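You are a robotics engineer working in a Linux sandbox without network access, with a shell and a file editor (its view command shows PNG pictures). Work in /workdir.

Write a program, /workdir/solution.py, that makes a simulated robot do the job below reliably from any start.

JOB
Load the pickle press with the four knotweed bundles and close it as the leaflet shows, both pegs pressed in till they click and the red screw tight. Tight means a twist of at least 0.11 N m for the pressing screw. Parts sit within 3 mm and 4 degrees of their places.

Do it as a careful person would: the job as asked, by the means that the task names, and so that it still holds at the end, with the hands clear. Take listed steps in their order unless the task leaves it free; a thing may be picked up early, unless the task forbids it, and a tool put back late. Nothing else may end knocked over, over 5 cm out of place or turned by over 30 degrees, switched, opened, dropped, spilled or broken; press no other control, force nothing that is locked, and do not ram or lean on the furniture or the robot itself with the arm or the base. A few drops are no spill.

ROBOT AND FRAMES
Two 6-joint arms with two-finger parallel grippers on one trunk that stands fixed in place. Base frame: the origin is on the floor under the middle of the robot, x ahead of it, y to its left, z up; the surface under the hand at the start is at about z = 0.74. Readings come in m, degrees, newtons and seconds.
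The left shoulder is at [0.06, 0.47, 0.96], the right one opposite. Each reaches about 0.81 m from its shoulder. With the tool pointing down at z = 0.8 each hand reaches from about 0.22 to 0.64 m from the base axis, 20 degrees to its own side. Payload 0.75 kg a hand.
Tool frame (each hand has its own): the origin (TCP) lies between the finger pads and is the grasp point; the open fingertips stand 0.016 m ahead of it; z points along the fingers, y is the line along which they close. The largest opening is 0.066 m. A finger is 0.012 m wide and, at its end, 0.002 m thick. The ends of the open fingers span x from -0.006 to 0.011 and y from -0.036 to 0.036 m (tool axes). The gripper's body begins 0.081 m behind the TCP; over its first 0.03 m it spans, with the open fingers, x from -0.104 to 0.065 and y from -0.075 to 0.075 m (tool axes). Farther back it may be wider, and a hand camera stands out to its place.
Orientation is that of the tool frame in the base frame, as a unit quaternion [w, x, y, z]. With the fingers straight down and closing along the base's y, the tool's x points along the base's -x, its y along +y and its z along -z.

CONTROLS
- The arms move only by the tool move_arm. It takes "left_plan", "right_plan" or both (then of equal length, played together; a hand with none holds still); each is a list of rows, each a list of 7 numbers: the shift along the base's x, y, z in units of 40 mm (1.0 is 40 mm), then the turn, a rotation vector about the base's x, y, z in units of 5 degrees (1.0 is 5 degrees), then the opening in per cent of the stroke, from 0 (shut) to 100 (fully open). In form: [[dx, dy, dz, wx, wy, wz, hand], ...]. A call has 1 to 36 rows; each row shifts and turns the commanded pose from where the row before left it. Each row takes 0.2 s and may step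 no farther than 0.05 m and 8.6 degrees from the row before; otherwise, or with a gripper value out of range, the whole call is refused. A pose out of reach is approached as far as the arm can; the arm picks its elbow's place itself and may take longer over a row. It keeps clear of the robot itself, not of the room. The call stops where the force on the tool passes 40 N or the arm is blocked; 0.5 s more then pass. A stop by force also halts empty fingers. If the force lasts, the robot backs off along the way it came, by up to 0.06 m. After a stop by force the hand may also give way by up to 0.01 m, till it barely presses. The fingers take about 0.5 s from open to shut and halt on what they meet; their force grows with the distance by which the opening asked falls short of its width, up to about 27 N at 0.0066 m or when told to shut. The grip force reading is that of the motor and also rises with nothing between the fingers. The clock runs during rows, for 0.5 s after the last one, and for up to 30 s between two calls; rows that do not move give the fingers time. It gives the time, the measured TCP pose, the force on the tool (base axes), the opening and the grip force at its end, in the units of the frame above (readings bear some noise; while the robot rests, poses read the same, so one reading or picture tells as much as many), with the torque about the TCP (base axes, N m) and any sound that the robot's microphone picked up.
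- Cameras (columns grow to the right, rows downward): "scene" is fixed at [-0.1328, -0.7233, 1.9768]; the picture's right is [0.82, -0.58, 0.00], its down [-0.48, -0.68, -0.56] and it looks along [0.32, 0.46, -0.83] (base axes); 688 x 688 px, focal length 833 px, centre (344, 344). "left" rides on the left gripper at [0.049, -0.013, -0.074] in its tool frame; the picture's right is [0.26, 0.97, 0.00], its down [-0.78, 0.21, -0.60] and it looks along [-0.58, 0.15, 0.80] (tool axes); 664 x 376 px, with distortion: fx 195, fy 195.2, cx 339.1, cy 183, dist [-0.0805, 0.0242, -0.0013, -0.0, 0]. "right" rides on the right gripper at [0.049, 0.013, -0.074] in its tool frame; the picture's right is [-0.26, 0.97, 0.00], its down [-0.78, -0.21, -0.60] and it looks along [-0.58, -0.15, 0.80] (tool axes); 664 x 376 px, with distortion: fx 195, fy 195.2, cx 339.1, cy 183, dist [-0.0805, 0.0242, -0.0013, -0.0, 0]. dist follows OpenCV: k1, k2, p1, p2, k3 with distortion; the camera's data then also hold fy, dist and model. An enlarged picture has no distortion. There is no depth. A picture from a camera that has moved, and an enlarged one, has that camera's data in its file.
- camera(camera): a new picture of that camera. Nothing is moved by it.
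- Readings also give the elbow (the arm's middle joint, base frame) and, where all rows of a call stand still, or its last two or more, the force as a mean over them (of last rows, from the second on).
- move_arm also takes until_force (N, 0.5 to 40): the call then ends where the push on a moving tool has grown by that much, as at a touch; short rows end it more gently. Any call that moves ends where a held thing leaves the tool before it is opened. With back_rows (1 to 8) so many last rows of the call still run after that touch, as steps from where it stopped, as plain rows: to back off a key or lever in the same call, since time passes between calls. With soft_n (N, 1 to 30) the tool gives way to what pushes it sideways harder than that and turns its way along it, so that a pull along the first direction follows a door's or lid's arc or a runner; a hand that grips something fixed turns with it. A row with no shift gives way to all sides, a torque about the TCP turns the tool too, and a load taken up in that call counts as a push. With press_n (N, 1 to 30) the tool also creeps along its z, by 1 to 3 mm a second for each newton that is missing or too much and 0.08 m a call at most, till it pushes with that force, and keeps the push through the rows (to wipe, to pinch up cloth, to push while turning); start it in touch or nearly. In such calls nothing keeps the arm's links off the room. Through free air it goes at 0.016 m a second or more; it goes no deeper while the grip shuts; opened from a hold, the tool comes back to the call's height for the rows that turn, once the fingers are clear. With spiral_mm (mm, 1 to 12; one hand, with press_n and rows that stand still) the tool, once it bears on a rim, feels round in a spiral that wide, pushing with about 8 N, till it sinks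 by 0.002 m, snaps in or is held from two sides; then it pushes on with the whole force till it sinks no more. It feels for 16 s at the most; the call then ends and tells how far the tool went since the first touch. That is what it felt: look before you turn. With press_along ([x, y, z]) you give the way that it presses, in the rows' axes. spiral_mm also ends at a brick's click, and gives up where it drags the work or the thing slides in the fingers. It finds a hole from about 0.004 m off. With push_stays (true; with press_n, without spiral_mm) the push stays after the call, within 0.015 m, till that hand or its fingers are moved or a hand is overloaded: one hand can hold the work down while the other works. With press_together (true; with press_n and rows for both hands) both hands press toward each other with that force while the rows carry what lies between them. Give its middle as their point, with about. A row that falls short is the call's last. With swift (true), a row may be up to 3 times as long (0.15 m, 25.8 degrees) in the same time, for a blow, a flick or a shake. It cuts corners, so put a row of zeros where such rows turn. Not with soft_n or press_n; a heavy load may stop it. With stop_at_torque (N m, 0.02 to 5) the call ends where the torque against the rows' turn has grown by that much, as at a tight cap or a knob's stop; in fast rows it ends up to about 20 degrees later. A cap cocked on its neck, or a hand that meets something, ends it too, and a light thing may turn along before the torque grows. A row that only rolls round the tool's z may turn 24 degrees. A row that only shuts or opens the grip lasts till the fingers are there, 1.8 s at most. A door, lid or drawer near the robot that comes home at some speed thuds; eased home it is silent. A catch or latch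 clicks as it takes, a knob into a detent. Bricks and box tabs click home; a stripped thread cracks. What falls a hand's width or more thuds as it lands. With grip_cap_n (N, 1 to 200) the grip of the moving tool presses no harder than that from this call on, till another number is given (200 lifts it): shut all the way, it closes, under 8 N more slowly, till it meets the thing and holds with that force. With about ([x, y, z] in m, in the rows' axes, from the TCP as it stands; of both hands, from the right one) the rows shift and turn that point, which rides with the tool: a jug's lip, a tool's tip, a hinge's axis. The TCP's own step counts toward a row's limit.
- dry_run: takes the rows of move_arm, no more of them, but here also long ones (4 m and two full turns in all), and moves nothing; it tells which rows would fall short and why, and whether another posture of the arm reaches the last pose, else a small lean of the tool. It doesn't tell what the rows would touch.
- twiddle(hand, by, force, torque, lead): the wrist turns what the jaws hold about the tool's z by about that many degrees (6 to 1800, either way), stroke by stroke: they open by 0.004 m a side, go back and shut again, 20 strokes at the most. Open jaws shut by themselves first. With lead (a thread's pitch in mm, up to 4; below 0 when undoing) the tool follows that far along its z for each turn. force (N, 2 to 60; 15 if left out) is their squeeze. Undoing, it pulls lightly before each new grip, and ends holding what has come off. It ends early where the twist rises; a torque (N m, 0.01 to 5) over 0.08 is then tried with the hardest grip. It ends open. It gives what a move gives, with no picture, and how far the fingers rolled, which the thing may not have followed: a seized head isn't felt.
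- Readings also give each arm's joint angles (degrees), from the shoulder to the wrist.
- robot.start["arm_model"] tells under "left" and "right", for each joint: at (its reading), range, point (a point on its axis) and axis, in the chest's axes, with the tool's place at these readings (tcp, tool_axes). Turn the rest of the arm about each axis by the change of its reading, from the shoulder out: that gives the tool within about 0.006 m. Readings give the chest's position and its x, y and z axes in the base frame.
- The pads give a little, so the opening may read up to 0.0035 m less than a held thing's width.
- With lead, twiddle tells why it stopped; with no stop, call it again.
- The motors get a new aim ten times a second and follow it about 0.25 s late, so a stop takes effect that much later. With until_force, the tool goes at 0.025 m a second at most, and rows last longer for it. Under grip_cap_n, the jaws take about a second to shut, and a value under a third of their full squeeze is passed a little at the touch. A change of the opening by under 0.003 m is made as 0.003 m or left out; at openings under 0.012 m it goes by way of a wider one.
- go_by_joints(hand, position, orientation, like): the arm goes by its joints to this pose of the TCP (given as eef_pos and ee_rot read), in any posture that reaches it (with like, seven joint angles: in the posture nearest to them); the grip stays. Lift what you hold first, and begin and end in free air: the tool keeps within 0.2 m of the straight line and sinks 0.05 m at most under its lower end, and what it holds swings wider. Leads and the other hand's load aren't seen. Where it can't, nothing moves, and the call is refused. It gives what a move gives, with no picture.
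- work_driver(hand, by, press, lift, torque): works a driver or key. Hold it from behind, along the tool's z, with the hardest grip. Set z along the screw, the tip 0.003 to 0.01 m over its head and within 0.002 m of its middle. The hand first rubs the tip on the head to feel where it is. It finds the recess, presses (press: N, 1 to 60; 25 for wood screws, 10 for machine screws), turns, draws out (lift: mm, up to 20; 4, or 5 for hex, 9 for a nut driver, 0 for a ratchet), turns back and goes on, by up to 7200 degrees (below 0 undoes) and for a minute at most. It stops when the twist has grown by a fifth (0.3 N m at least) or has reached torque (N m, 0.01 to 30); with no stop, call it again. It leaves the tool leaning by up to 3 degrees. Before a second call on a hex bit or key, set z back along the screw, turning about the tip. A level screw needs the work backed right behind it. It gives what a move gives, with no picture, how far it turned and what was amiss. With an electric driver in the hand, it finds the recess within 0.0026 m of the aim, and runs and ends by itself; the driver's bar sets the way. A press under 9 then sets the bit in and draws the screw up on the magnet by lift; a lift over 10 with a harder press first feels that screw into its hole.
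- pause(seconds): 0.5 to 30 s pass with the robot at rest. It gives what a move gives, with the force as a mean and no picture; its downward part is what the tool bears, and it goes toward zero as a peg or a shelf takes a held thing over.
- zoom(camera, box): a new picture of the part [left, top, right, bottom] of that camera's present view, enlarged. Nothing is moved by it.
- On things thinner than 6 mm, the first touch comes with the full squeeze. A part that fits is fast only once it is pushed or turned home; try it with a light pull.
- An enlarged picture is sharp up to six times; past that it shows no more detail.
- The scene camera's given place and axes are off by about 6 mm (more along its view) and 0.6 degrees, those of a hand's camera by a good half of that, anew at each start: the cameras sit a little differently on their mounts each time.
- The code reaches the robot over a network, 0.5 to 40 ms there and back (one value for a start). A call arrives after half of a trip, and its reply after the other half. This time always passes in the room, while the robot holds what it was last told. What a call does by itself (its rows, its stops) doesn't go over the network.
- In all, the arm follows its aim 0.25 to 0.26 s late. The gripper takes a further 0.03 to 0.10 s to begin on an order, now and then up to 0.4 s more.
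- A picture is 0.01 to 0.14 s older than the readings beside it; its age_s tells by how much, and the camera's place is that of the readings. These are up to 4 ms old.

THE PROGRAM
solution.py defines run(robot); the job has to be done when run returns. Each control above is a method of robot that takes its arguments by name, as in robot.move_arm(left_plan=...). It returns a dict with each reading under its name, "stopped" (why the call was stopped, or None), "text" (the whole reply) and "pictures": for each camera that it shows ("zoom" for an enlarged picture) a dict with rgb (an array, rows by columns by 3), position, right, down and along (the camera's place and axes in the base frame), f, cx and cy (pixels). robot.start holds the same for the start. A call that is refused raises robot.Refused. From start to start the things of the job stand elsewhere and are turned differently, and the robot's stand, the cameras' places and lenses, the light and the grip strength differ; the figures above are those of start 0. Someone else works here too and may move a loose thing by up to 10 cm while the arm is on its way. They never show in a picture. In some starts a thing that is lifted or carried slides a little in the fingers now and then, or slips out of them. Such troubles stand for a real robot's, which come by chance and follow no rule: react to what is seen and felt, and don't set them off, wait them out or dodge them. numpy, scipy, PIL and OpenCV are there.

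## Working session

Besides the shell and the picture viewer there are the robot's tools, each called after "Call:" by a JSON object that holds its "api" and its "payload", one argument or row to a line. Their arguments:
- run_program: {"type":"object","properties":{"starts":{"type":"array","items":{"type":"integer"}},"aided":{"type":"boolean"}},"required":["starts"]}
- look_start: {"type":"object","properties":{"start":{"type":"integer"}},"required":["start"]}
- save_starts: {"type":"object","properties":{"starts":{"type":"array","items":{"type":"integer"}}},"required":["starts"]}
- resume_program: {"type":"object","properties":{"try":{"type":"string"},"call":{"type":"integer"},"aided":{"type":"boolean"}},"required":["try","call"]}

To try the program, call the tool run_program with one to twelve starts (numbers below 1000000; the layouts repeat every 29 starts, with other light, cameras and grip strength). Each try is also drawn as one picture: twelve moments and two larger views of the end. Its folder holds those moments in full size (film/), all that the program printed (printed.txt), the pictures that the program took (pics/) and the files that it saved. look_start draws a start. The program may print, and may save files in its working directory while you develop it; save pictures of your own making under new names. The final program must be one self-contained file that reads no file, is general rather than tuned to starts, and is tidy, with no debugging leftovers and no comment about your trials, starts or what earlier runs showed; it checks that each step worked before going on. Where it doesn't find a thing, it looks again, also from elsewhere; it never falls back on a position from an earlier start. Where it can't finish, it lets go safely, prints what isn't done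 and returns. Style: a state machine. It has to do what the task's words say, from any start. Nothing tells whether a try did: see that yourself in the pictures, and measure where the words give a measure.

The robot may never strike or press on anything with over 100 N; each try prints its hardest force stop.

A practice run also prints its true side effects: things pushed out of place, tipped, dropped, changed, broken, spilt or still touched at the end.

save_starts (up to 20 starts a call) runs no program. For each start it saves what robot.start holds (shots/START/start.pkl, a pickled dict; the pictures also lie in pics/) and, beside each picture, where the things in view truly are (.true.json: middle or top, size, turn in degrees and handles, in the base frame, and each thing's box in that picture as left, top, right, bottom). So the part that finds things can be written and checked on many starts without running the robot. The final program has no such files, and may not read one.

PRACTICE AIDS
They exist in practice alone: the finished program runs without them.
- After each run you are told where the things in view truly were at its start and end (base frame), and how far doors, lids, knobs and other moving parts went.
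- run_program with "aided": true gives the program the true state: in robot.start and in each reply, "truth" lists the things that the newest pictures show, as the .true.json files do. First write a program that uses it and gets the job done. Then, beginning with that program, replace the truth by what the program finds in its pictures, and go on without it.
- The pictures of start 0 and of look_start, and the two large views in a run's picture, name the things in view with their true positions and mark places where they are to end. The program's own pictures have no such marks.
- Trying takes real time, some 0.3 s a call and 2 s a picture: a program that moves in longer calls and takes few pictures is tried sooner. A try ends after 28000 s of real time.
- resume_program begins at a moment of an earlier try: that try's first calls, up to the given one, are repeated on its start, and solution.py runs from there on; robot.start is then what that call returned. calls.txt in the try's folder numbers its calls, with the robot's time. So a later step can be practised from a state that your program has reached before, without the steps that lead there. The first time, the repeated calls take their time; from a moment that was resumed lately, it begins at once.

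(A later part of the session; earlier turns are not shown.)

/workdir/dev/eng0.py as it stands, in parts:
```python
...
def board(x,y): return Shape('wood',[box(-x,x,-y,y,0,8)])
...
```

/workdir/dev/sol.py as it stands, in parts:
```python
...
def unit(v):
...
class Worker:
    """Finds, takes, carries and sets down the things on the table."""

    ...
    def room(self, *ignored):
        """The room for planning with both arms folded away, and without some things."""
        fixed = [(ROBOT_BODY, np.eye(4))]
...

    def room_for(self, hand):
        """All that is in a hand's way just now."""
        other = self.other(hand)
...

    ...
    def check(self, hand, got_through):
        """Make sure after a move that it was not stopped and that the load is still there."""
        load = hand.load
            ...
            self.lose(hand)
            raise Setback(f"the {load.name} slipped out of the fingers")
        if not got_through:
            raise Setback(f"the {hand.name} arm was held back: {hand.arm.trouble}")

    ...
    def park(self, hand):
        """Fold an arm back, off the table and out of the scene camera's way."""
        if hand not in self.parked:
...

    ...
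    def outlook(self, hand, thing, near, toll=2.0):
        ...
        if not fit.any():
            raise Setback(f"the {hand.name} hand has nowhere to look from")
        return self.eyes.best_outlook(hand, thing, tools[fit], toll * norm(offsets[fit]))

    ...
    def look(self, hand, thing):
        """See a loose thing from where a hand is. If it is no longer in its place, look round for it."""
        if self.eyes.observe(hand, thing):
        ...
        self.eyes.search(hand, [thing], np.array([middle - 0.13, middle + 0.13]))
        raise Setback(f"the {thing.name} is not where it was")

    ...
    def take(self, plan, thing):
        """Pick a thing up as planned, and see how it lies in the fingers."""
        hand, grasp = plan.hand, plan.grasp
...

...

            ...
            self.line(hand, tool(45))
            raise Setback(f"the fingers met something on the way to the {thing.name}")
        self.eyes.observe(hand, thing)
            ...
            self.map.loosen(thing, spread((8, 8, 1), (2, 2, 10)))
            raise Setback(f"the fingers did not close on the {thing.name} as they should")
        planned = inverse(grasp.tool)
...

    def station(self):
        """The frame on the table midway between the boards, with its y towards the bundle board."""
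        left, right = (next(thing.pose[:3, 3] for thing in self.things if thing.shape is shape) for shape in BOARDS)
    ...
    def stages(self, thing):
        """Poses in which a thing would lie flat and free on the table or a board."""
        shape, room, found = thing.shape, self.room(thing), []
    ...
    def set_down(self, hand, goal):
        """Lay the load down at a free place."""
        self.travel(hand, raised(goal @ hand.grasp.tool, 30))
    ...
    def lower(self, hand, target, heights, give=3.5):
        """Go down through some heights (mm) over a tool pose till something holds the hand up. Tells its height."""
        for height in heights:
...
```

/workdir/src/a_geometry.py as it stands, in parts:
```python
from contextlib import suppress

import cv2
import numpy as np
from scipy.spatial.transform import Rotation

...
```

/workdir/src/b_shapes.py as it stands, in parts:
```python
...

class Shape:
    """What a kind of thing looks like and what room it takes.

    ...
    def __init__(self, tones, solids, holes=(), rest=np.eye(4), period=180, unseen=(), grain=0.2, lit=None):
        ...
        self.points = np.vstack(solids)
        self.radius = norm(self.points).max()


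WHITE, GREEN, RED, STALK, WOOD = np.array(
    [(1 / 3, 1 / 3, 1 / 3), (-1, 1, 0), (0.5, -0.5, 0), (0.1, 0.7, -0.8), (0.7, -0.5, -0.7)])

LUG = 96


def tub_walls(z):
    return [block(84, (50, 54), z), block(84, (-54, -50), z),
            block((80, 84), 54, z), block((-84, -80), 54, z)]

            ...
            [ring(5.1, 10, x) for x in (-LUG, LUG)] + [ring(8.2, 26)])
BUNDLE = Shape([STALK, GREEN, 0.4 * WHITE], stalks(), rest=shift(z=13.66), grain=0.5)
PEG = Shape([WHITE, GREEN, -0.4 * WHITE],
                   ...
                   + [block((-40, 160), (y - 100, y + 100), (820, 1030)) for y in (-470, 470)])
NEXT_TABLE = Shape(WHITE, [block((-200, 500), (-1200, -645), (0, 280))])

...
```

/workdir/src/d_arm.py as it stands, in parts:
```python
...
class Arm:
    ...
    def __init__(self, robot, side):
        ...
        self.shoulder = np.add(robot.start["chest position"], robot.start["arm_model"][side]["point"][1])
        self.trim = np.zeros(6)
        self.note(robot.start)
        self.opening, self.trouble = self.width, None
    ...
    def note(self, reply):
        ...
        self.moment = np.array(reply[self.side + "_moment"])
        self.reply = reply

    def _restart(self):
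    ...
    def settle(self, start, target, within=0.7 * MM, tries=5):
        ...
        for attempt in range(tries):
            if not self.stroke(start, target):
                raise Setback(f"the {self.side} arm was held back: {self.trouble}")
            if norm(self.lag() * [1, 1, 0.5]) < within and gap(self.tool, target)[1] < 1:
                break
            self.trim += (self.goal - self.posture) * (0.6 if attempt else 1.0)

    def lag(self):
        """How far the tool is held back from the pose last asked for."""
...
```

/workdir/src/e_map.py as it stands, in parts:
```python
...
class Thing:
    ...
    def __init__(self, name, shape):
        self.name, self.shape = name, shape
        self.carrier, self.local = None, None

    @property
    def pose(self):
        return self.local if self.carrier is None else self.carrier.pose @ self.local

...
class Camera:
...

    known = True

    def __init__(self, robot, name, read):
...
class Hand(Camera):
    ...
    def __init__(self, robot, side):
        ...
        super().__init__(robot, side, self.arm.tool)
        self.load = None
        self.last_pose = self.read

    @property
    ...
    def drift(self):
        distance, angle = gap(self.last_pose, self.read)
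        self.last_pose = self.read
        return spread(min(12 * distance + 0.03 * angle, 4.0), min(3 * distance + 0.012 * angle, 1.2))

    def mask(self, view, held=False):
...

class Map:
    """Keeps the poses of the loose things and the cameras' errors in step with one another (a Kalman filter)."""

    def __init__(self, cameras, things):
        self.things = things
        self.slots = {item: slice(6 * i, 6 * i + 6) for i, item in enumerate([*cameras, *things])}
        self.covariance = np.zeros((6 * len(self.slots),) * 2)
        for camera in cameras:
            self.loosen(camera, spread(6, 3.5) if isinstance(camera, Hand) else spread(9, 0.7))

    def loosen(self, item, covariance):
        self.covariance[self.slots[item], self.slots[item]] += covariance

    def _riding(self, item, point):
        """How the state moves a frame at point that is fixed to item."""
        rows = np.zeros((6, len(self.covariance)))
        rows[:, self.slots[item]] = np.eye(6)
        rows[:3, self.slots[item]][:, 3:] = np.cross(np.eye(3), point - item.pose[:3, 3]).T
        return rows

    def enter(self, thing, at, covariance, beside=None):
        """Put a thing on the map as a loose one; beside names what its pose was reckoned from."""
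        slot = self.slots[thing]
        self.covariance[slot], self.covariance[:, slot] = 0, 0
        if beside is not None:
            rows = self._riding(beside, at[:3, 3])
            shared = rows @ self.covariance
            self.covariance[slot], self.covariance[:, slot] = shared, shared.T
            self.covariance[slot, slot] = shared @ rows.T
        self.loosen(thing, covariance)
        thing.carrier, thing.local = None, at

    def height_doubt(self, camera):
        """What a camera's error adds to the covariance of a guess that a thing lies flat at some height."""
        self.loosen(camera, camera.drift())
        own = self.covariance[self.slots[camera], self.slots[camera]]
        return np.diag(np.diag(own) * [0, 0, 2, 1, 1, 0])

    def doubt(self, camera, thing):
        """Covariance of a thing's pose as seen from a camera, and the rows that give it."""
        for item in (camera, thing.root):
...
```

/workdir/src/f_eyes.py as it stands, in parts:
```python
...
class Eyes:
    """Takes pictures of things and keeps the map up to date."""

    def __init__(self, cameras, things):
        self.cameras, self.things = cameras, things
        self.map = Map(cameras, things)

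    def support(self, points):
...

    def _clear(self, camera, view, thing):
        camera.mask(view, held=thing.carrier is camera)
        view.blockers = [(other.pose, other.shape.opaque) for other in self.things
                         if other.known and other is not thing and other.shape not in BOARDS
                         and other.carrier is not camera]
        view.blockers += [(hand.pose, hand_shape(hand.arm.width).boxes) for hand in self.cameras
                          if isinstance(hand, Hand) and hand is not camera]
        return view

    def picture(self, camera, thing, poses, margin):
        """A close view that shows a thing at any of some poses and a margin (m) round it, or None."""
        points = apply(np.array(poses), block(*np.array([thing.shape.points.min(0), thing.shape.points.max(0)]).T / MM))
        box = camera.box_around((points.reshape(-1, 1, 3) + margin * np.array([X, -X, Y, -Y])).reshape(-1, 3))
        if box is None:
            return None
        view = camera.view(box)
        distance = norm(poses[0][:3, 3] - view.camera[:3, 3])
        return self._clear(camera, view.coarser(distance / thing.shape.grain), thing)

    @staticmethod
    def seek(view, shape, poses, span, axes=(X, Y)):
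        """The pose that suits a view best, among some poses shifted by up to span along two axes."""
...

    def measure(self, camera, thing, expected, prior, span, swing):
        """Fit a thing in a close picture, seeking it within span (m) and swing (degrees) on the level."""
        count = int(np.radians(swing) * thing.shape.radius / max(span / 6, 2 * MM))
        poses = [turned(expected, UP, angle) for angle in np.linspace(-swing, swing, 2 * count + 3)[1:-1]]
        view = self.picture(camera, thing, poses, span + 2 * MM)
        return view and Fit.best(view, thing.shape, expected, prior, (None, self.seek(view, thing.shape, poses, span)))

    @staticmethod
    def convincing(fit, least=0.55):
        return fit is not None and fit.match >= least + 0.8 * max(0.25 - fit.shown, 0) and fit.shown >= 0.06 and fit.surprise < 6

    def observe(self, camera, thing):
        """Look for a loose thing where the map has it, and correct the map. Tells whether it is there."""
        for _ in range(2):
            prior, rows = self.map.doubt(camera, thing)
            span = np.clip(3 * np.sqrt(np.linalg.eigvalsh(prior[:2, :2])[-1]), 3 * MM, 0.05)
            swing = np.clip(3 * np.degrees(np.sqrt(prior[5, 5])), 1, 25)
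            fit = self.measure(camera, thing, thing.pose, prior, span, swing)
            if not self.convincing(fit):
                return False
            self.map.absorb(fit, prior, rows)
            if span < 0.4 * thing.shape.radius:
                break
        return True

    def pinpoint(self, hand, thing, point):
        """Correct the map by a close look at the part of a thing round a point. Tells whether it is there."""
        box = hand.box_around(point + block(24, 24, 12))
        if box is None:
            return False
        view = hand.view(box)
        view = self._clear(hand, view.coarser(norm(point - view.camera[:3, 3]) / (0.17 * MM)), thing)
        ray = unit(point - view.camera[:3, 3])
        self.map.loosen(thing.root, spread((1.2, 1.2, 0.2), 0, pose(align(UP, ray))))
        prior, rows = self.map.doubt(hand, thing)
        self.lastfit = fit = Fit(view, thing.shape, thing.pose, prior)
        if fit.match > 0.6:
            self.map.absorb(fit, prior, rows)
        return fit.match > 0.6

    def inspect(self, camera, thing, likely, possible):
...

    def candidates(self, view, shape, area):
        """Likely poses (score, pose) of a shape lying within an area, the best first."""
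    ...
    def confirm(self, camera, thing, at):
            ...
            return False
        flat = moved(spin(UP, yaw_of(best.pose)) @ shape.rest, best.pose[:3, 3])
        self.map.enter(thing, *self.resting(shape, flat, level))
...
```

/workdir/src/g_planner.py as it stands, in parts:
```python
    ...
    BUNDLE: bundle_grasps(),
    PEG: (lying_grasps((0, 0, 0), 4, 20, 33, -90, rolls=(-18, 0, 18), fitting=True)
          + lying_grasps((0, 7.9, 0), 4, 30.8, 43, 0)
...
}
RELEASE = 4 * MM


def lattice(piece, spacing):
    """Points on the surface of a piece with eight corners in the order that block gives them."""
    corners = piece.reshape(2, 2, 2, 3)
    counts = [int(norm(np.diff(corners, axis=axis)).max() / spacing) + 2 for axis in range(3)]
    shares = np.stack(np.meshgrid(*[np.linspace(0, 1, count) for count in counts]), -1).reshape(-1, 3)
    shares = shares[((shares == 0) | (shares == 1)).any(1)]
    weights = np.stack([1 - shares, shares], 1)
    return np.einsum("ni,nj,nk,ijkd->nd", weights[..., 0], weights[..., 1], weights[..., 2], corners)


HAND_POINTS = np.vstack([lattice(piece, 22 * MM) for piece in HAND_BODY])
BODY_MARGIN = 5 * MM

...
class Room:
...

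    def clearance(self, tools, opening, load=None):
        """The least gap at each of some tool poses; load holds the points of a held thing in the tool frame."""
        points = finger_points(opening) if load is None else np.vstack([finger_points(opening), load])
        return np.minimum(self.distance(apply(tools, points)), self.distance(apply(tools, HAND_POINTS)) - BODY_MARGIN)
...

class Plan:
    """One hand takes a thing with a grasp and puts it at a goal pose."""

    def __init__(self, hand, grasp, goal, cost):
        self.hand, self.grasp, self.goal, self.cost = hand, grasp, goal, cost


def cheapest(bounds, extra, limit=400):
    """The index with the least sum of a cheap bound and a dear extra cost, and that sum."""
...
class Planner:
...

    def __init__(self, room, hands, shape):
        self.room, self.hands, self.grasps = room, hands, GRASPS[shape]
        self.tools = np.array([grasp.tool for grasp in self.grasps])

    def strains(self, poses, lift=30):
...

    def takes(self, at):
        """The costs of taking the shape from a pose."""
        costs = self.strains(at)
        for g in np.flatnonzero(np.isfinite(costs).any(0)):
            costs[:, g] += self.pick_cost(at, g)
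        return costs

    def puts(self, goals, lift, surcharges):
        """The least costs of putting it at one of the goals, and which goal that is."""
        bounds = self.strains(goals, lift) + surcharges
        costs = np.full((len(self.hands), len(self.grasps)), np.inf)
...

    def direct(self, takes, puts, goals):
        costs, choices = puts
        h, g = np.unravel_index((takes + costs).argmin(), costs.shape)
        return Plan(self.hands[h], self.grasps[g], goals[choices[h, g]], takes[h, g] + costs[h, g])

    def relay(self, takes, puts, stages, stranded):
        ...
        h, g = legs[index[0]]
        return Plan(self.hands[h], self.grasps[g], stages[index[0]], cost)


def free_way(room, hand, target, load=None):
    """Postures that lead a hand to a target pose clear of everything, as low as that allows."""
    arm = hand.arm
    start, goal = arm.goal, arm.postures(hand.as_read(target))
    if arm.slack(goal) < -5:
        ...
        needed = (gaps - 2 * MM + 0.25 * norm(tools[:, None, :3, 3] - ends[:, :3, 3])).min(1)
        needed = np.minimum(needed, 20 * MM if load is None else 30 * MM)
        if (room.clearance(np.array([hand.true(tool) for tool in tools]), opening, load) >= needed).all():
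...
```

```bash
cd /workdir; cp -r src dev/src_v1; python3 - <<'EOF'
import re
def sub(f,a,b,n=1):
    s=open(f).read(); assert s.count(a)>=1,(f,a); open(f,'w').write(s.replace(a,b) if n==0 else s.replace(a,b,n))
f='src/e_map.py'
sub(f,'''        self.carrier, self.local = None, None

    @property
    def pose''','''        self.carrier, self.local = None, None
        self.last_seen, self.misses = None, []

    @property
    def pose''')
sub(f,"    known = True\n","    known, carrier = True, None\n")
sub(f,'''        self.load = None
        self.last_pose = self.read
''','''        self.load, self.grasp = None, None
        self.last_posture = self.arm.posture
''')
sub(f,'''        distance, angle = gap(self.last_pose, self.read)
        self.last_pose = self.read
        return spread(min(12 * distance + 0.03 * angle, 4.0), min(3 * distance + 0.012 * angle, 1.2))
''','''        change = np.nan_to_num(norm((self.arm.posture - self.last_posture) * [1, 1, 1, 1, 1, 0.4]))
        self.last_posture = self.arm.posture
        return spread(min(0.07 * change, 6.0), min(0.016 * change, 1.4))

    def load_points(self):
        """Points on what it holds, in the tool frame."""
        return apply(self.load.local, self.load.shape.skin) if self.load else np.zeros((0, 3))

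    def obstacles(self, tool):
        """The shapes and poses of the hand, its forearm and its load when the tool is at a pose."""
        elbow, wrist = self.arm.joints(self.arm.postures(self.as_read(tool)))
        found = [(hand_shape(self.arm.width), tool)]
        if np.isfinite(elbow).all():
            found.append((FOREARM, pose(align(X, elbow - wrist), wrist)))
        return found + ([(self.load.shape, tool @ self.load.local)] if self.load else [])
''')
s=open(f).read(); i=s.index('class Map:')
s=s[:i]+'''class Map:
    """Keeps the things' poses and the cameras' errors in step with one another (a Kalman filter).

    Each has six numbers in the state: the twist by which its local pose may be off, in its carrier's axes.
    """

    def __init__(self, cameras, things):
        self.slots = {item: slice(6 * i, 6 * i + 6) for i, item in enumerate([*cameras, *things])}
        self.covariance = np.zeros((6 * len(self.slots),) * 2)
        for camera in cameras:
            self.loosen(camera, spread(6, 3.5) if isinstance(camera, Hand) else spread(9, 0.7))

    @staticmethod
    def _axes(carrier):
        return np.eye(6) if carrier is None else np.kron(np.eye(2), carrier.pose[:3, :3])

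    def loosen(self, item, covariance):
        axes = self._axes(item.carrier)
        self.covariance[self.slots[item], self.slots[item]] += axes.T @ covariance @ axes

    def _riding(self, item, point):
        """How the state moves a frame at point that is fixed to item."""
        rows = np.zeros((6, len(self.covariance)))
        while item is not None:
            lever = np.eye(6)
            lever[:3, 3:] = np.cross(np.eye(3), point - item.pose[:3, 3]).T
            rows[:, self.slots[item]] = lever @ self._axes(item.carrier)
            item = item.carrier
        return rows

    def enter(self, thing, at, covariance, beside=None, carrier=None):
        """Put a thing on the map, loose or with a carrier; beside names what its pose was reckoned from."""
        slot = self.slots[thing]
        rows = self._axes(carrier).T @ (self._riding(beside, at[:3, 3]) - self._riding(carrier, at[:3, 3]))
        shared = rows @ self.covariance
        own = shared @ rows.T
        self.covariance[slot], self.covariance[:, slot] = shared, shared.T
        self.covariance[slot, slot] = own
        thing.carrier, thing.local = carrier, at if carrier is None else inverse(carrier.pose) @ at
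        self.loosen(thing, covariance)

    @staticmethod
    def forget(thing):
        thing.last_seen, thing.carrier, thing.local = thing.pose, None, None

    def height_doubt(self, camera):
        """What a camera's error adds to the covariance of a guess that a thing lies flat at some height."""
        self.loosen(camera, camera.drift())
        own = self.covariance[self.slots[camera], self.slots[camera]]
        return np.diag(np.diag(own) * [0, 0, 2, 1, 1, 0])

    def doubt(self, camera, thing):
        """Covariance of a thing's pose as seen from a camera, and the rows that give it."""
        for item in (camera, thing.root):
            if isinstance(item, Hand):
                self.loosen(item, item.drift())
        point = thing.pose[:3, 3]
        rows = self._riding(thing, point) - self._riding(camera, point)
        ray = point - (camera.pose @ camera.mount)[:3, 3]
        flaws = spread(0.15 + 1.0 * norm(ray), 0.3)
        flaws[:3, :3] += np.outer(ray, ray) * (0.003 + 0.4 * MM / thing.shape.radius) ** 2
        return rows @ self.covariance @ rows.T + flaws, rows

    def absorb(self, fit, prior, rows):
        gain = self.covariance @ rows.T @ np.linalg.inv(prior)
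        change = gain @ fit.twist
        self.covariance -= gain @ (prior - fit.covariance) @ gain.T
        self.covariance = (self.covariance + self.covariance.T) / 2
        for item, slot in self.slots.items():
            if item.local is not None:
                item.local = nudged(item.local, change[slot])
'''
open(f,'w').write(s)

f='src/b_shapes.py'
sub(f,'''class Shape:
''','''def lattice(piece, spacing):
    """Points on the surface of a piece with eight corners in the order that block gives them."""
    corners = piece.reshape(2, 2, 2, 3)
    counts = [int(norm(np.diff(corners, axis=axis)).max() / spacing) + 2 for axis in range(3)]
    shares = np.stack(np.meshgrid(*[np.linspace(0, 1, count) for count in counts]), -1).reshape(-1, 3)
    shares = shares[((shares == 0) | (shares == 1)).any(1)]
    weights = np.stack([1 - shares, shares], 1)
    return np.einsum("ni,nj,nk,ijkd->nd", weights[..., 0], weights[..., 1], weights[..., 2], corners)


class Shape:
''')
sub(f,'''        self.radius = norm(self.points).max()
''','''        self.radius = norm(self.points).max()
        self.bounds = block(*np.array([self.points.min(0), self.points.max(0)]).T / MM)

    @cached_property
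    def blocks(self):
        return [block(*box.T / MM) for box in self.boxes]

    @cached_property
    def skin(self):
        """Points all over the room that it takes."""
        return np.vstack([lattice(piece, 15 * MM) for piece in self.blocks])
''')
sub(f,'''BUNDLE = Shape(''','''LID_SEAT = shift(z=60.5)
LIDDED_TUB = Shape(GREEN, [apply(LID_SEAT, piece) for piece in LID.solids],
                   [apply(LID_SEAT, hole) for hole in LID.holes], unseen=[block(84, 54, (0, 66))] + lugs((52.5, 66)))
BUNDLE = Shape(''')
sub(f,'''NEXT_TABLE =''','''FOREARM = Shape(-WHITE, [block((-30, 330), 35, 35)])
NEXT_TABLE =''')
sub('src/a_geometry.py','from contextlib import suppress\n','from contextlib import suppress\nfrom copy import copy\nfrom enum import Enum\nfrom functools import cached_property\n')

f='src/g_planner.py'
s=open(f).read()
s=re.sub(r'def lattice\(piece.*?\n\n\nHAND_POINTS','HAND_POINTS',s,flags=re.S).replace('RELEASE = 4 * MM\n\n\nHAND_POINTS','RELEASE = 4 * MM\nHAND_POINTS')
s=re.sub(r'def shape_points.*?\n\n\n','',s,flags=re.S)
open(f,'w').write(s)
sub(f,'''    def clearance(self, tools, opening, load=None):''','''    def clearance(self, tools, opening, load=np.zeros((0, 3))):''')
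sub(f,'''finger_points(opening) if load is None else np.vstack([finger_points(opening), load])''','''np.vstack([finger_points(opening), load])''')
sub(f,'''    def __init__(self, room, hands, shape):
        self.room, self.hands, self.grasps = room, hands, GRASPS[shape]
        self.tools = np.array([grasp.tool for grasp in self.grasps])
''','''    def __init__(self, room, hands, grasps):
        self.room, self.hands, self.grasps = room, hands, grasps
        self.tools = np.array([grasp.tool for grasp in grasps])
        self.misfits = np.array([grasp.cost for grasp in grasps])
''')
sub(f,'''    def takes(self, at):
        """The costs of taking the shape from a pose."""
        costs = self.strains(at)
        for g in np.flatnonzero(np.isfinite(costs).any(0)):
            costs[:, g] += self.pick_cost(at, g)
        return costs
''','''    def takes(self, thing):
        """The costs of taking a thing from where it lies; grasps like those that missed it cost more."""
        costs = self.strains(thing.pose)
        for g in np.flatnonzero(np.isfinite(costs).any(0)):
            costs[:, g] += self.pick_cost(thing.pose, g)
        for hand, grasp in thing.misses:
            apart = np.array([gap(grasp.tool, tool) for tool in self.tools]) / [15 * MM, 25]
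            costs[self.hands.index(hand)] += 0.5 + 2.5 * np.exp(-norm(apart) ** 2)
        return costs
''')
sub(f,'''def free_way(room, hand, target, load=None):
    """Postures that lead a hand to a target pose clear of everything, as low as that allows."""
    arm = hand.arm
''','''def free_way(room, hand, target):
    """Postures that lead a hand to a target pose clear of everything, as low as that allows."""
    arm, load = hand.arm, hand.load_points()
''')
sub(f,"20 * MM if load is None else 30 * MM","30 * MM if hand.load else 20 * MM")
sub(f,"bounds = self.strains(goals, lift) + surcharges","bounds = self.strains(goals, lift) + self.misfits + np.reshape(surcharges, (-1, 1))")
EOF
grep -n "radius + 0.04" -B6 -A6 src/g_planner.py | head -30; grep -n "TOOK\|drop \|PLACED\|FINAL" runs/021_start4/dev.txt | cut -c1-150; grep -n "M0\|^\[[0-9 ]*\] [56] " runs/041_start4/dev.txt | cut -c1-220 | tail -12
```

```text
88-        self.obstacles = obstacles
89-
90-    def distance(self, points):
91-        """The least distance of each set of points (the last but one axis) from anything."""
92-        nearest = points[..., 2] - TABLE
93-        for shape, at in self.obstacles:
94:            close = norm(points - at[:3, 3]) < shape.radius + 0.04
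95-            if close.any():
96-                found = (stalk_distance(at, points[close]) if shape is BUNDLE
97-                         else box_distance(at, shape.boxes, points[close]))
98-                nearest[close] = np.minimum(nearest[close], found)
99-        return nearest.min(-1)
100-
1:[95 128] drop 3 [0.   0.   0.01]
16:[108 153] TOOK bundle3 left yaw lean roll 90 0 -23 cost 3.4
41:[128 179] PLACED bundle3 [59.   1.6 21. ] yaw 2.2 tilt 0.3
42:[128 179] drop 6 [0.   0.   0.01]
54:[140 203] TOOK bundle1 left yaw lean roll -90 0 -23 cost 3.8
75:[160 229] PLACED bundle1 [-60.7  -2.3  22.1] yaw 0.9 tilt 0.6
76:[160 229] drop 6 [0.03 0.   0.  ]
88:[175 257] TOOK bundle0 left yaw lean roll -90 -16 0 cost 3.1
113:[199 288] PLACED bundle0 [20.9 -0.4 21.2] yaw -0.6 tilt 0.2
114:[199 288] drop 3 [-0.03  0.    0.01]
126:[212 310] TOOK bundle2 left yaw lean roll 90 0 0 cost 1.5
151:[234 338] PLACED bundle2 [-21.3   2.8  20.3] yaw -0.9 tilt 1.2
155:[237 340] FINAL grid [-2.   1.7  4. ] yaw 0.2 tilt 0.6
157:[238 340] FINAL bundle0 [21.1  2.1 20.9] yaw -0.7 tilt 0.9
159:[239 340] FINAL bundle1 [-60.3  -1.7  22.1] yaw 0.8 tilt 0.2
161:[240 340] FINAL bundle2 [-22.6   2.6  20.1] yaw -0.8 tilt 1.1
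163:[241 340] FINAL bundle3 [61.3  1.7 17. ] yaw 2.4 tilt 1.0
164:[241 340] drop 0 [-0.    0.    0.02]
178:[254 367] TOOK plate right yaw lean roll 270 18 0 cost 1.6
199:[274 391] PLACED plate [ 1.8  1.3 34.4] yaw 0.0 tilt 0.7
14:[479 714] M0 [-0.02  0.14 -0.03] [1.  1.6 5. ] [ -54.14   41.33   61.95    0.88   68.58 -143.64]
23:[488 740] M0 [-0.13 -0.1   0.03] [ 1.5 -3.   0.1] [ -54.17   41.02   62.4     0.95   68.17 -143.39]
32:[497 763] M0 [0.04 0.01 0.03] [ 4.2 -6.5 -0.4] [ -54.25   40.84   62.47    1.11   67.72 -143.69]
41:[506 787] M0 [0.09 0.1  0.  ] [ 5.1 -7.2  1.4] [ -54.25   40.54   62.38    0.97   67.61 -143.64]
50:[515 810] M0 [-0.05 -0.03  0.  ] [ 3.1 -4.  -0.1] [ -54.17   40.59   62.77    1.01   67.03 -143.59]
59:[524 834] M0 [-0.05  0.01  0.02] [ 4.  -7.   0.2] [ -54.15   40.23   62.48    0.97   67.2  -143.55]
60:[525 837] 5 1 True M [0.06 0.06 0.04] F [-3.1  3.4 -0.1] lag [ 0.1 -0.7  2.3] [-0.1  0.2 -0.2  0.2  0.2  0.1]
61:[526 840] 5 2 True M [-0.18 -0.01  0.07] F [-3.9  6.  -0.5] lag [ 0.2 -0.6  2.5] [-0.1  0.1 -0.4  0.1  0.4  0.6]
62:[527 843] 5 3 True M [-0.08 -0.15  0.01] F [-4.6  6.6 -0.9] lag [0.4 0.  2.6] [-0.   0.2 -0.2  0.2  0.3  0.2]
63:[528 847] 5 4 True M [0.18 0.26 0.21] F [-0.4  0.4  3.6] lag [-0.2  0.5  2.6] [-0.1  0.3  0.1  0.4  0.2  1.1]
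68:[533 858] M0 [0.02 0.14 0.07] [ 5.5 -6.9 -0.3] [ -54.14   39.97   62.64    0.96   66.88 -143.54]
70:[535 860] 6 1 False M [ 0.1   0.27 -0.04] F [ 0.9 -0.9  6.7] lag [ 0.  -0.1  0.1] [-0. -0. -0. -0.  0. -0.]
```

```bash
cd /workdir; python3 - <<'EOF'
import re
def sub(f,a,b):
    s=open(f).read(); assert s.count(a)==1,(f,a,s.count(a)); open(f,'w').write(s.replace(a,b))
def between(f,a,b,new):
    s=open(f).read(); i=s.index(a); j=s.index(b,i) if b else len(s); open(f,'w').write(s[:i]+new+s[j:])
f='src/f_eyes.py'
between(f,"    def _clear(self","    @staticmethod\n    def seek",'''    def _clear(self, camera, view, thing):
        """Mark in a view what may stand in front of a thing."""
        camera.mask(view, held=thing.carrier is camera)
        view.blockers = [(other.pose, other.shape.opaque) for other in self.things
                         if other.known and other is not thing and other.shape not in BOARDS
                         and other.carrier is not camera]
        view.blockers += [(hand.pose, hand_shape(hand.arm.width).boxes) for hand in self.cameras
                          if isinstance(hand, Hand) and hand is not camera]
        return view

    def picture(self, camera, thing, poses, margin):
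        """A close view that shows a thing at any of some poses and a margin (m) round it, or None."""
        points = apply(np.array(poses), thing.shape.bounds).reshape(-1, 1, 3)
        box = camera.box_around((points + margin * np.array([X, -X, Y, -Y])).reshape(-1, 3))
        if box is None:
            return None
        view = camera.view(box)
        distance = norm(poses[0][:3, 3] - view.camera[:3, 3])
        return self._clear(camera, view.coarser(distance / thing.shape.grain), thing)

''')
between(f,"    def measure(self","    def candidates",'''    def measure(self, camera, thing, expected, prior, span, swing):
        """Fit a thing in a close picture, seeking it within span (m) and swing (degrees) on the level."""
        count = int(np.radians(swing) * thing.shape.radius / max(span / 6, 2 * MM))
        poses = [turned(expected, UP, angle) for angle in np.linspace(-swing, swing, 2 * count + 3)[1:-1]]
        margin = max(span + 2 * MM, 8 * MM + 0.15 * thing.shape.radius if thing.carrier else 0)
        view = self.picture(camera, thing, poses, margin)
        return view and Fit.best(view, thing.shape, expected, prior, (None, self.seek(view, thing.shape, poses, span)))

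    @staticmethod
    def convincing(fit, least=0.55):
        return (fit is not None and fit.match >= least + 0.8 * max(0.25 - fit.shown, 0)
                and fit.shown >= 0.06 and fit.surprise < 6)

    def _displaced(self, view, thing):
        """Where in a view a thing seems to be that may have slid on its carrier, and how well that is known."""
        shape, at, frame = thing.shape, thing.pose, thing.carrier.pose
        if isinstance(thing.carrier, Hand):
            pinch = frame @ shift(2.6, 0, 10)
            yaws = range(-25, 26, 5) if shape in (PLATE, LID) else [0]
            poses = [pinch @ spin(Y, pitch) @ inverse(pinch) @ at @ spin(UP, yaw)
                     for pitch in range(-24, 25, 6) for yaw in yaws]
            guess = self.seek(view, shape, poses, 9 * MM, frame[:3, ::2].T[:2])
            return guess, spread((3, 0.7, 3), (1.5, 4, 1.5), frame) + spread(0, (0, 0, 3), guess)
        yaws = range(-90, 90, 6) if shape is SCREW else range(-9, 10, 3)
        return self.seek(view, shape, [turned(at, UP, yaw) for yaw in yaws], 8 * MM), spread(3, (3, 3, 4))

    def observe(self, camera, thing):
        """Look for a thing where the map has it, and correct the map. Tells whether it is there."""
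        for _ in range(2):
            prior, rows = self.map.doubt(camera, thing)
            span = np.clip(3 * np.sqrt(np.linalg.eigvalsh(prior[:2, :2])[-1]), 3 * MM, 0.05)
            swing = np.clip(3 * np.degrees(np.sqrt(prior[5, 5])), 1, 25)
            fit = self.measure(camera, thing, thing.pose, prior, span, swing)
            if fit and thing.carrier and (fit.match < 0.85 or fit.surprise > 4):
                guess, doubt = self._displaced(fit.view, thing)
                other = Fit.best(fit.view, thing.shape, guess, prior + doubt)
                if self.convincing(other) and other.match > fit.match + 0.15 - 0.2 * (fit.surprise > 4):
                    thing.local, fit = inverse(thing.carrier.pose) @ guess, other
                    self.map.loosen(thing, doubt)
                    prior, rows = self.map.doubt(camera, thing)
            if not self.convincing(fit):
                return False
            self.map.absorb(fit, prior, rows)
            if span < 0.4 * thing.shape.radius:
                break
        return True

    def pinpoint(self, hand, thing, point):
        """Bring a hand's camera into step with the part of a thing round a point. Tells whether that is there."""
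        box = hand.box_around(point + block(24, 24, 12))
        if box is None:
            return False
        view = hand.view(box)
        ray = point - view.camera[:3, 3]
        view = self._clear(hand, view.coarser(norm(ray) / (0.17 * MM)), thing)
        self.map.loosen(hand, spread((1.2, 1.2, 0.2), 0, pose(align(UP, ray))))
        prior, rows = self.map.doubt(hand, thing)
        self.lastfit = fit = Fit(view, thing.shape, thing.pose, prior)
        if fit.match > 0.6:
            self.map.absorb(fit, prior, rows)
        return fit.match > 0.6

    def shares(self, hand, tools, thing, at, blockers=()):
        """How much of a thing's outline at a pose a hand would see from each of some tool poses."""
        focal = hand.lens["f"] / 2.1
        view = View(np.zeros((*hand.size[::-1] // 2, 3), np.uint8), focal, hand.size / 4, hand.pose @ hand.mount)
        self._clear(hand, view, thing)
        view.blockers += [(place, shape.opaque) for shape, place in blockers]
        shares = []
        for tool in tools:
            view.camera = tool @ hand.mount
            shown, whole = (len(view.outline(thing.shape, at, 3, whole)[0]) for whole in (False, True))
            shares.append(min(shown / max(whole, 1), 0.85))
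        return np.array(shares)

''')
between(f,"        flat = moved(spin(UP, yaw_of(best.pose))",None,'''        found = best.pose
        if shape.period == 180 and thing.last_seen is not None and found[:3, 0] @ thing.last_seen[:3, 0] < 0:
            found = found @ spin(UP, 180)
        flat = moved(spin(UP, yaw_of(found)) @ shape.rest, found[:3, 3])
        self.map.enter(thing, *self.resting(shape, flat, level))
        prior, rows = self.map.doubt(camera, thing)
        self.map.absorb(Fit.best(fit.view, shape, thing.pose, prior, [found]), prior, rows)
        return True

    def search(self, camera, things, area=WORK_AREA):
        """Look over an area for things whose places are not known. Tells whether all were found."""
        view = camera.wide_view()
        camera.mask(view)
        for shape in dict.fromkeys(thing.shape for thing in things):
            missing = [thing for thing in things if thing.shape is shape and not thing.known]
            for other in self.things:
                if missing and other.known and other.shape not in BOARDS:
                    view.hide(other.shape.solids if other.shape in (LEAFLET, BUNDLE) else other.shape.blocks, other.pose)
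            tried = []
            for _, at in self.candidates(view, shape, area) if missing else []:
                spot = at[:3, 3]
                if self._taken(shape, at) or any(norm(spot - other) < 0.015 for other in tried):
                    continue
                tried.append(spot)
                if self.confirm(camera, missing[0], at):
                    missing.pop(0)
                if not missing or len(tried) >= 10:
                    break
        return all(thing.known for thing in things)
''')
sub(f,"        self.map = Map(cameras, things)\n","        self.map = Map(cameras, things)\n")
f='src/d_arm.py'
sub(f,"        self.trim = np.zeros(6)\n","        self.trim, self.heard = np.zeros(6), \"\"\n")
sub(f,"        self.reply = reply\n","        self.heard += str(reply.get(\"heard\") or \"\")\n        self.reply = reply\n")
sub(f,"    def lag(self):",'''    def feel(self, way, force, radius):
        """Press along a way, feeling round in a spiral (radius in mm) for a place to sink in."""
        self._play([self._row(self.commanded)] * 2, press_n=force, spiral_mm=radius, press_along=way.tolist())

    def twist(self, axis, degrees, advance, torque):
        """Turn about and advance (m) along an axis, given as a pose, in one go. Tells whether the torque was met."""
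        start = inverse(axis) @ self.commanded
        shares = np.linspace(0, 1, int(np.ceil(degrees / 5)) + 1)[1:]
        self._play([self._row(axis @ moved(spin(UP, share * degrees), share * advance * UP) @ start)
                    for share in shares], stop_at_torque=torque)
        self.resync()
        if self.trouble and "torque" not in self.trouble:
            raise Setback(f"the {self.side} arm was held back: {self.trouble}")
        return bool(self.trouble)

    def lag(self):''')
f='src/g_planner.py'
sub(f,'lying_grasps((0, 0, 0), 4, 20, 33, -90, rolls','lying_grasps((0, -1.5, 0), 4, 20, 33, -90, rolls')
between(f,"class Plan:","def cheapest",'''class Plan:
    """One hand takes a thing with a grasp and puts it at one of some goals, given by its index."""

    def __init__(self, hand, grasp, choice, cost):
        self.hand, self.grasp, self.choice, self.cost = hand, grasp, choice, cost


''')
sub(f,'''    def direct(self, takes, puts, goals):
        costs, choices = puts
        h, g = np.unravel_index((takes + costs).argmin(), costs.shape)
        return Plan(self.hands[h], self.grasps[g], goals[choices[h, g]], takes[h, g] + costs[h, g])''','''    def direct(self, takes, puts):
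        costs = takes + puts[0]
        h, g = np.unravel_index(costs.argmin(), costs.shape)
        return Plan(self.hands[h], self.grasps[g], puts[1][h, g], costs[h, g])''')
sub(f,"return Plan(self.hands[h], self.grasps[g], stages[index[0]], cost)","return Plan(self.hands[h], self.grasps[g], index[0], cost)")
EOF
cat > src/h_skills.py <<'EOF'


# ---------------------------------------------------------------- handling things

class Worker:
    """Finds, takes, carries and sets down the things on the table."""

    def __init__(self, robot, things):
        self.robot, self.things = robot, things
        self.hands = [Hand(robot, side) for side in ("left", "right")]
        self.scene = Camera(robot, "scene", camera_pose(robot.start["pictures"]["scene"]))
        self.eyes = Eyes([self.scene, *self.hands], things)
        self.map = self.eyes.map
        self.parked = set()
        self.fumbles = 0

    def other(self, hand):
        return self.hands[1 - self.hands.index(hand)]

    def station(self):
        """The frame on the table midway between the boards, with its y towards the bundle board."""
        left, right = (next(thing.pose[:3, 3] for thing in self.things if thing.shape is shape) for shape in BOARDS)
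        return pose(align(Y, (left - right) * [1, 1, 0]), np.r_[(left + right)[:2] / 2, TABLE])

    def room(self, *ignored):
        """The room for planning with both arms folded away, and without some things."""
        fixed = [(ROBOT_BODY, np.eye(4))]
        if all(thing.known for thing in self.things if thing.shape in BOARDS):
            fixed.append((NEXT_TABLE, self.station()))
        return Room(fixed + [(thing.shape, thing.pose) for thing in self.things
                             if thing.known and not isinstance(thing.root, Hand)
                             and thing not in ignored and thing.root not in ignored])

    def room_for(self, hand):
        """All that is in a hand's way just now."""
        other = self.other(hand)
        return Room(self.room().obstacles + other.obstacles(other.pose))

    def clearances(self, hand, tools, room=None):
        """The least gap that a hand and its load would have at some tool poses; minus infinity out of reach."""
        gaps = np.full(len(tools), -np.inf)
        within = hand.arm.slack(hand.arm.postures(hand.as_read(tools))) > -3
        opening = max(hand.arm.width, hand.arm.opening)
        gaps[within] = (room or self.room_for(hand)).clearance(tools[within], opening, hand.load_points())
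        return gaps

    # -- moving

    def check(self, hand, got_through=True):
        """Make sure after a move that it was not stopped and that the load is still there."""
        load = hand.load
        if load and hand.arm.width < max(0.9 * hand.grasp.width - 6 * MM, 0.5 * MM):
            self.map.forget(load)
            hand.load = None
            raise Setback(f"the {load.name} slipped out of the fingers")
        if not got_through:
            raise Setback(f"the {hand.name} arm was held back: {hand.arm.trouble}")

    def line(self, hand, target):
        self.check(hand, hand.arm.line(hand.as_read(target)))

    def settle(self, hand, start, target, **limits):
        self.check(hand, hand.arm.settle(hand.as_read(start), hand.as_read(target), **limits))

    def retreat(self, hand):
        """Draw a hand out from among things, upwards or backwards."""
        back, options = -hand.pose[:3, 2], []
        for way in (UP, unit(UP + back), back):
            tools = np.array([moved(hand.pose, mm * MM * way) for mm in range(0, 121, 10)])
            gaps = np.minimum(self.clearances(hand, tools), 14 * MM)
            end = gaps.argmax()
            options.append((gaps[end] + 3 * np.minimum(gaps[:end + 1], MM).sum() - 3 * MM * (end + 1), end, tools[end]))
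        _, end, target = max(options, key=lambda option: option[0])
        if end:
            self.line(hand, target)

    def travel(self, hand, target):
        self.parked.discard(hand)
        try:
            corners = free_way(self.room_for(hand), hand, target)
        except Setback:
            self.retreat(hand)
            corners = free_way(self.room_for(hand), hand, target)
        self.check(hand, hand.arm.follow(corners + corners[-1:] * 2))

    def park(self, hand):
        """Fold an arm back, off the table and out of the scene camera's way."""
        if hand not in self.parked:
            inward = -np.sign(hand.arm.shoulder[1])
            rest = moved(spin(UP, 80 * inward) @ DOWN, hand.arm.shoulder + [0.03, 0.23 * inward, 0.04])
            self.travel(hand, hand.true(rest))
            self.parked.add(hand)

    # -- looking

    def look(self, hand, thing):
        """See a loose thing from where a hand is. If it is no longer in its place, look round for it."""
        if self.eyes.observe(hand, thing):
            return
        middle = thing.pose[:2, 3]
        self.map.forget(thing)
        self.eyes.search(hand, [thing], np.array([middle - 0.13, middle + 0.13]))
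        raise Setback(f"the {thing.name} is not where it was")

    def face(self, hand, thing, near, toll=2.0):
        """Go to a free pose about a working pose from which a hand sees a thing well; toll weighs its distance."""
        across = unit(near[:3, 1] * [1, 1, 0])
        offsets = np.array([up * UP + side * across + ahead * np.cross(UP, across) for up in (0, 0.03, 0.07, 0.12)
                            for side in np.linspace(-0.1, 0.1, 5) for ahead in np.linspace(-0.12, 0.12, 7)])
        tools = np.array([moved(near, offset) for offset in offsets])
        free = self.clearances(hand, tools) > 6 * MM
        if not free.any():
            raise Setback(f"the {hand.name} hand has nowhere to look from")
        merits = self.eyes.shares(hand, tools[free], thing, thing.pose) - toll * norm(offsets[free])
        self.travel(hand, tools[free][merits.argmax()])

    def posts(self, hand, point, room):
        """Free poses from which an empty hand's camera bears on a point, and how awkward each is."""
        bearing = np.degrees(np.arctan2(*(point - hand.arm.shoulder)[1::-1]))
        options = [(abs(swing) / 300 + abs(slope - 42) / 100 + distance / 500,
                    moved(spin(UP, bearing + swing) @ spin(Y, slope - 75) @ DOWN, point)
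                    @ spin(Y, -15) @ shift(z=-distance - 74) @ spin(Y, 15) @ shift(-49, 0, 74))
                   for swing in range(-60, 61, 20) for slope in (30, 42, 54) for distance in (150, 190, 240)]
        costs, tools = (np.array(part) for part in zip(*options))
        hand.arm.opening = Arm.OPEN
        free = self.clearances(hand, tools, room) > 35 * MM
        return tools[free], costs[free]

    def find(self):
        """Look for all things whose places are not known: with the scene camera, then from the hands."""
        def missing():
            return [thing for thing in self.things if thing.local is None]

        if not missing():
            return
        free_hands = [hand for hand in self.hands if not hand.load]
        for hand in free_hands:
            self.park(hand)
        if self.eyes.search(self.scene, missing()):
            return
        spots = [thing.last_seen[:2, 3] for thing in missing() if thing.last_seen is not None]
        if any(thing.shape is BUNDLE for thing in missing()):
            spots += [(0.55, 0.4), (0.36, 0.4), (0.42, 0.05), (0.55, -0.3), (0.36, -0.4)]
        else:
            spots += [(0.55, -0.3), (0.36, -0.4), (0.42, 0.05), (0.55, 0.4), (0.36, 0.4)]
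        for spot in np.array(spots):
            hand = min(free_hands, key=lambda hand: abs(hand.arm.shoulder[1] - spot[1]))
            tools, costs = self.posts(hand, np.r_[spot, TABLE + 0.06], self.room_for(hand))
            if len(tools):
                self.travel(hand, tools[(costs - 3 * tools[:, 2, 3]).argmin()])
                area = np.clip([spot - 0.22, spot + 0.22], *WORK_AREA)
                if self.eyes.search(hand, missing(), area):
                    return
                self.park(hand)
        raise Setback("not found: " + ", ".join(thing.name for thing in missing()))

    # -- taking and letting go

    def take(self, plan, thing):
        """Pick a thing up as planned, and see how it lies in the fingers."""
        hand, grasp = plan.hand, plan.grasp

        def tool(back):
            return backed(thing.pose @ grasp.tool, back)

        self.park(self.other(hand))
        self.retreat(hand)
        hand.arm.grip(grasp.opening)
        thing.misses.append((hand, grasp))
        self.face(hand, thing, tool(70), 1.5)
        self.look(hand, thing)
        self.travel(hand, tool(45))
        self.settle(hand, tool(45), tool(28), within=2 * MM, tries=2)
        self.look(hand, thing)
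        self.settle(hand, tool(32), tool(18), within=MM, tries=4)
        self.line(hand, tool(0))
        if norm(hand.arm.lag()) > 4 * MM:
            self.line(hand, tool(45))
            self.map.loosen(thing, spread((4, 4, 1), (1, 1, 6)))
            raise Setback(f"the fingers met something on the way to the {thing.name}")
        self.eyes.observe(hand, thing)
        seen = inverse(hand.pose) @ thing.pose
        width = hand.arm.grip(0)
        if not -4.5 * MM < width - grasp.width < 4 * MM or width < 0.5 * MM:
            hand.arm.grip(grasp.opening)
            self.line(hand, tool(45))
            self.map.loosen(thing, spread((8, 8, 1), (2, 2, 10)))
            raise Setback(f"the fingers did not close on the {thing.name} as they should")
        thing.misses.pop()
        planned = inverse(grasp.tool)
        held = hand.pose @ nudged(planned, twist_to(planned, seen) * [1, 0, 1, 0, 1, 0])
        play = 1.2 + 0.04 / thing.shape.radius
        self.map.enter(thing, held, spread((1, 0.5, 1), play, hand.pose), beside=hand, carrier=hand)
        hand.load, hand.grasp, self.fumbles = thing, grasp, 0
        self.line(hand, raised(hand.pose, 25))
        self.see_load(hand, hand)

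    def see_load(self, camera, hand):
        """Measure how a hand's load lies in its fingers. Tells whether the camera could make it out."""
        self.map.loosen(hand.load, spread(0.15, 0.2))
        return self.eyes.observe(camera, hand.load)

    def lower(self, hand, target, heights, give=3.0):
        """Go down through some heights (mm) over a tool pose till something holds the hand up. Tells its height."""
        sag = min(-hand.arm.lag()[2], 0)
        for height in heights:
            self.line(hand, raised(target, height))
            if -hand.arm.lag()[2] - sag > give * MM:
                break
        return (hand.pose[2, 3] - target[2, 3]) / MM

    def let_go(self, hand, doubt):
        """Open the fingers and draw them back. The load stays on the map as a loose thing, with some doubt added."""
        thing, tool = hand.load, hand.pose
        self.map.enter(thing, thing.pose, doubt, beside=thing)
        hand.load = None
        hand.arm.grip(hand.grasp.width + RELEASE)
        self.line(hand, backed(tool, 45))

    def stages(self, thing, xs=range(-130, 121, 42), ys=range(-480, 481, 48), step=30):
        """Poses in which a thing would lie flat and free on the table or a board."""
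        shape, station, found = thing.shape, self.station(), []
        for x in xs:
            for y in ys:
                for yaw in range(0, shape.period, step):
                    at = station @ shift(x, y) @ spin(UP, yaw) @ shape.rest
                    outline = apply(at, grown(shape.skin, 10 * MM))
                    heights = self.eyes.support(outline)
                    if np.ptp(heights) == 0 and apply(inverse(station), outline)[:, 0].min() > -0.17:
                        found.append(moved(at, UP * (heights[0] - TABLE)))
        found = np.reshape(found, (-1, 4, 4))
        tops = apply(found, shape.skin)
        tops[..., 2] = BOARD_TOP + 18 * MM
        found = found[self.room(thing).distance(tops) > 17 * MM]
        return np.vstack([found, found @ spin(UP, 180)]) if shape.period == 180 else found

    def set_down(self, hand, goal):
        """Lay the load down at a free place."""
        thing = hand.load

        def tool(height):
            return raised(goal @ inverse(thing.local), height)

        self.park(self.other(hand))
        self.travel(hand, tool(32))
        self.see_load(hand, hand)
        self.settle(hand, tool(32), tool(18), within=2 * MM, tries=2)
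        self.see_load(hand, hand)
        self.lower(hand, tool(0), (8, 4, 0, -3, -6, -9, -12))
        self.let_go(hand, spread((3, 3, 2), (2, 2, 4)))

    def onward(self, hand, goals, lift, surcharges=0):
        """The plan for putting a load, as it now lies in the fingers, at one of some goals."""
        hand.grasp = copy(hand.grasp)
        hand.grasp.tool = inverse(hand.load.local)
        planner = Planner(self.room(), [hand], [hand.grasp])
        planner.misfits[:] = 0
        return planner.direct(0, planner.puts(goals, lift, surcharges))

    def put_aside(self, hand):
        """Set a load down near the middle of the table."""
        stages = self.stages(hand.load)
        plan = self.onward(hand, stages, 32, 8 * norm(stages[:, :2, 3] - self.station()[:2, 3]))
        if np.isinf(plan.cost):
            raise Setback(f"there is no place to put the {hand.load.name} down")
        self.set_down(hand, stages[plan.choice])

    def fetch(self, thing, goals, lift, surcharges=0):
        """Get a thing into a hand that can put it at one of some goals, by way of the table if need be."""
        for hand in self.hands:
            if hand.load is thing and self.fumbles < 3:
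                self.see_load(hand, hand)
                plan = self.onward(hand, goals, lift, surcharges)
                if plan.cost < 12:
                    return plan
            if hand.load:
                self.put_aside(hand)
        for _ in range(3):
            planner = Planner(self.room(thing), self.hands, GRASPS[thing.shape])
            takes, puts = planner.takes(thing), planner.puts(goals, lift, surcharges)
            plan = planner.direct(takes, puts)
            if plan.cost < 9:
                break
            stages = self.stages(thing)
            relay = planner.relay(takes, puts, stages, 30 + 50 * norm(stages[:, :2, 3] - goals[0, :2, 3]))
            if not relay.cost + 1 < plan.cost:
                break
            self.take(relay, thing)
            self.set_down(relay.hand, stages[relay.choice])
            plan.cost = np.inf
        if np.isinf(plan.cost):
            self.map.forget(thing)
            raise Setback(f"no hand can bring the {thing.name} to its place")
        self.take(plan, thing)
        return plan
EOF
python3 - <<'EOF'
f='/workdir/src/d_arm.py'
s=open(f).read()
s=s.replace('''            if not self.stroke(start, target):
                raise Setback(f"the {self.side} arm was held back: {self.trouble}")
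''','''            if not self.stroke(start, target):
                return False
''').replace('''            self.trim += (self.goal - self.posture) * (0.6 if attempt else 1.0)
''','''            self.trim = np.clip(self.trim + (self.goal - self.posture) * (0.6 if attempt else 1.0), -3, 3)
        return True
''')
open(f,'w').write(s)
EOF
grep -h "settle" runs/021_start4/dev.txt runs/040_start4/dev.txt | cut -c1-120 | tail -12; grep -h "^\[[0-9 ]*\] line" runs/021_start4/dev.txt | tail -14 | cut -c1-140
```

```text
[266 385] settle right lag [ 0.2 -0.1 -0.1] trim [-0.4  0.8  0.1  1.7 -0.6 -1.3]
[388 573] settle right lag [-0.2  0.1 -0.4] trim [ 0.1  1.  -0.5  0.  -0.1 -0. ]
[399 594] settle right lag [ 1.1 -0.2 -0.5] trim [ 0.1  0.7 -0.2 -0.1  0.   0.5]
[403 600] settle right lag [-0.4 -0.8  0.1] trim [-0.   0.8 -0.3 -0.1  0.1 -0.1]
[411 612] settle right lag [0.3 1.4 1.9] trim [-0.   0.8 -0.3 -0.1  0.1 -0.1]
[422 632] settle right lag [-0.2  0.7  1.4] trim [-0.   0.8 -0.3 -0.1  0.1 -0.1]
[424 634] settle right lag [0.3 0.5 1.5] trim [-0.   0.8 -0.3 -0.1  0.1 -0.1]
[435 653] settle right lag [ 0.8  0.1 -0.6] trim [ 0.   1.  -0.4  0.2  0.   0. ]
[438 657] settle right lag [ 1.5  0.5 -0.1] trim [-0.   1.1 -0.4  0.2  0.  -0.1]
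[442 662] settle right lag [-0.  -0.1 -0. ] trim [ 0.1  1.  -0.7 -0.   0.   0.2]
[445 664] settle right lag [0.1 0.3 0.4] trim [ 0.1  1.  -0.7 -0.   0.   0.2]
[449 668] settle right lag [ 0.3 -0.6  0.6] trim [ 0.2  1.  -0.4  0.2 -0.4 -0. ]
[192 284] line left [390.   29.9 781.9] lag [ 2.1 -0.3  0.4] F [ 0.  -0.3  1.4] w 27.3
[196 287] line left [384.2  44.2 821.7] lag [ 0.1 -1.5  2.9] F [ 4.2 -4.7 -3.1] w 34.3
[209 307] line left [530.7 459.3 764.7] lag [ 0.5  0.1 -0.5] F [ 1.7 -0.6  2.3] w 42.5
[212 310] line left [527.7 459.1 785.3] lag [2.9 0.9 3.9] F [ 3.5  0.  -2.9] w 27.7
[223 327] line left [333.1  71.4 814.3] lag [0.5 0.4 0.1] F [ 0.3 -1.4  2. ] w 27.7
[224 328] line left [332.8  72.1 794.6] lag [ 0.8 -0.3 -0.2] F [ 1.7 -1.6  1.8] w 27.7
[225 330] line left [333.1  71.9 785.2] lag [ 0.5 -0.1 -0.8] F [ 1.3 -1.7  2.4] w 27.7
[226 331] line left [331.6  71.  778.8] lag [ 2.   0.8 -0.4] F [ 1.1 -0.4  1.6] w 27.7
[227 333] line left [331.5  71.  775.2] lag [ 2.1  0.8 -0.8] F [ 0.3 -0.4  2.3] w 27.7
[231 336] line left [330.2  71.6 817.1] lag [ 2.  -1.   3.2] F [ 1.2  0.8 -2.8] w 33.5
[251 364] line right [ 367.8 -123.3  770.5] lag [-0.3  0.8  0.3] F [-2.7 -3.3  2. ] w 46.0
[254 367] line right [ 366.1 -124.7  790.6] lag [1.9 1.8 4.8] F [ 3.   2.7 -4. ] w 26.9
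[267 386] line right [363.5  49.5 822.7] lag [-1.  -1.3 -5.6] F [ 0.3 -1.7  4.9] w 26.9
[271 390] line right [365.3  37.2 862. ] lag [ 1.7 -0.4  3.1] F [ 4.5  5.4 -1.9] w 32.0
```

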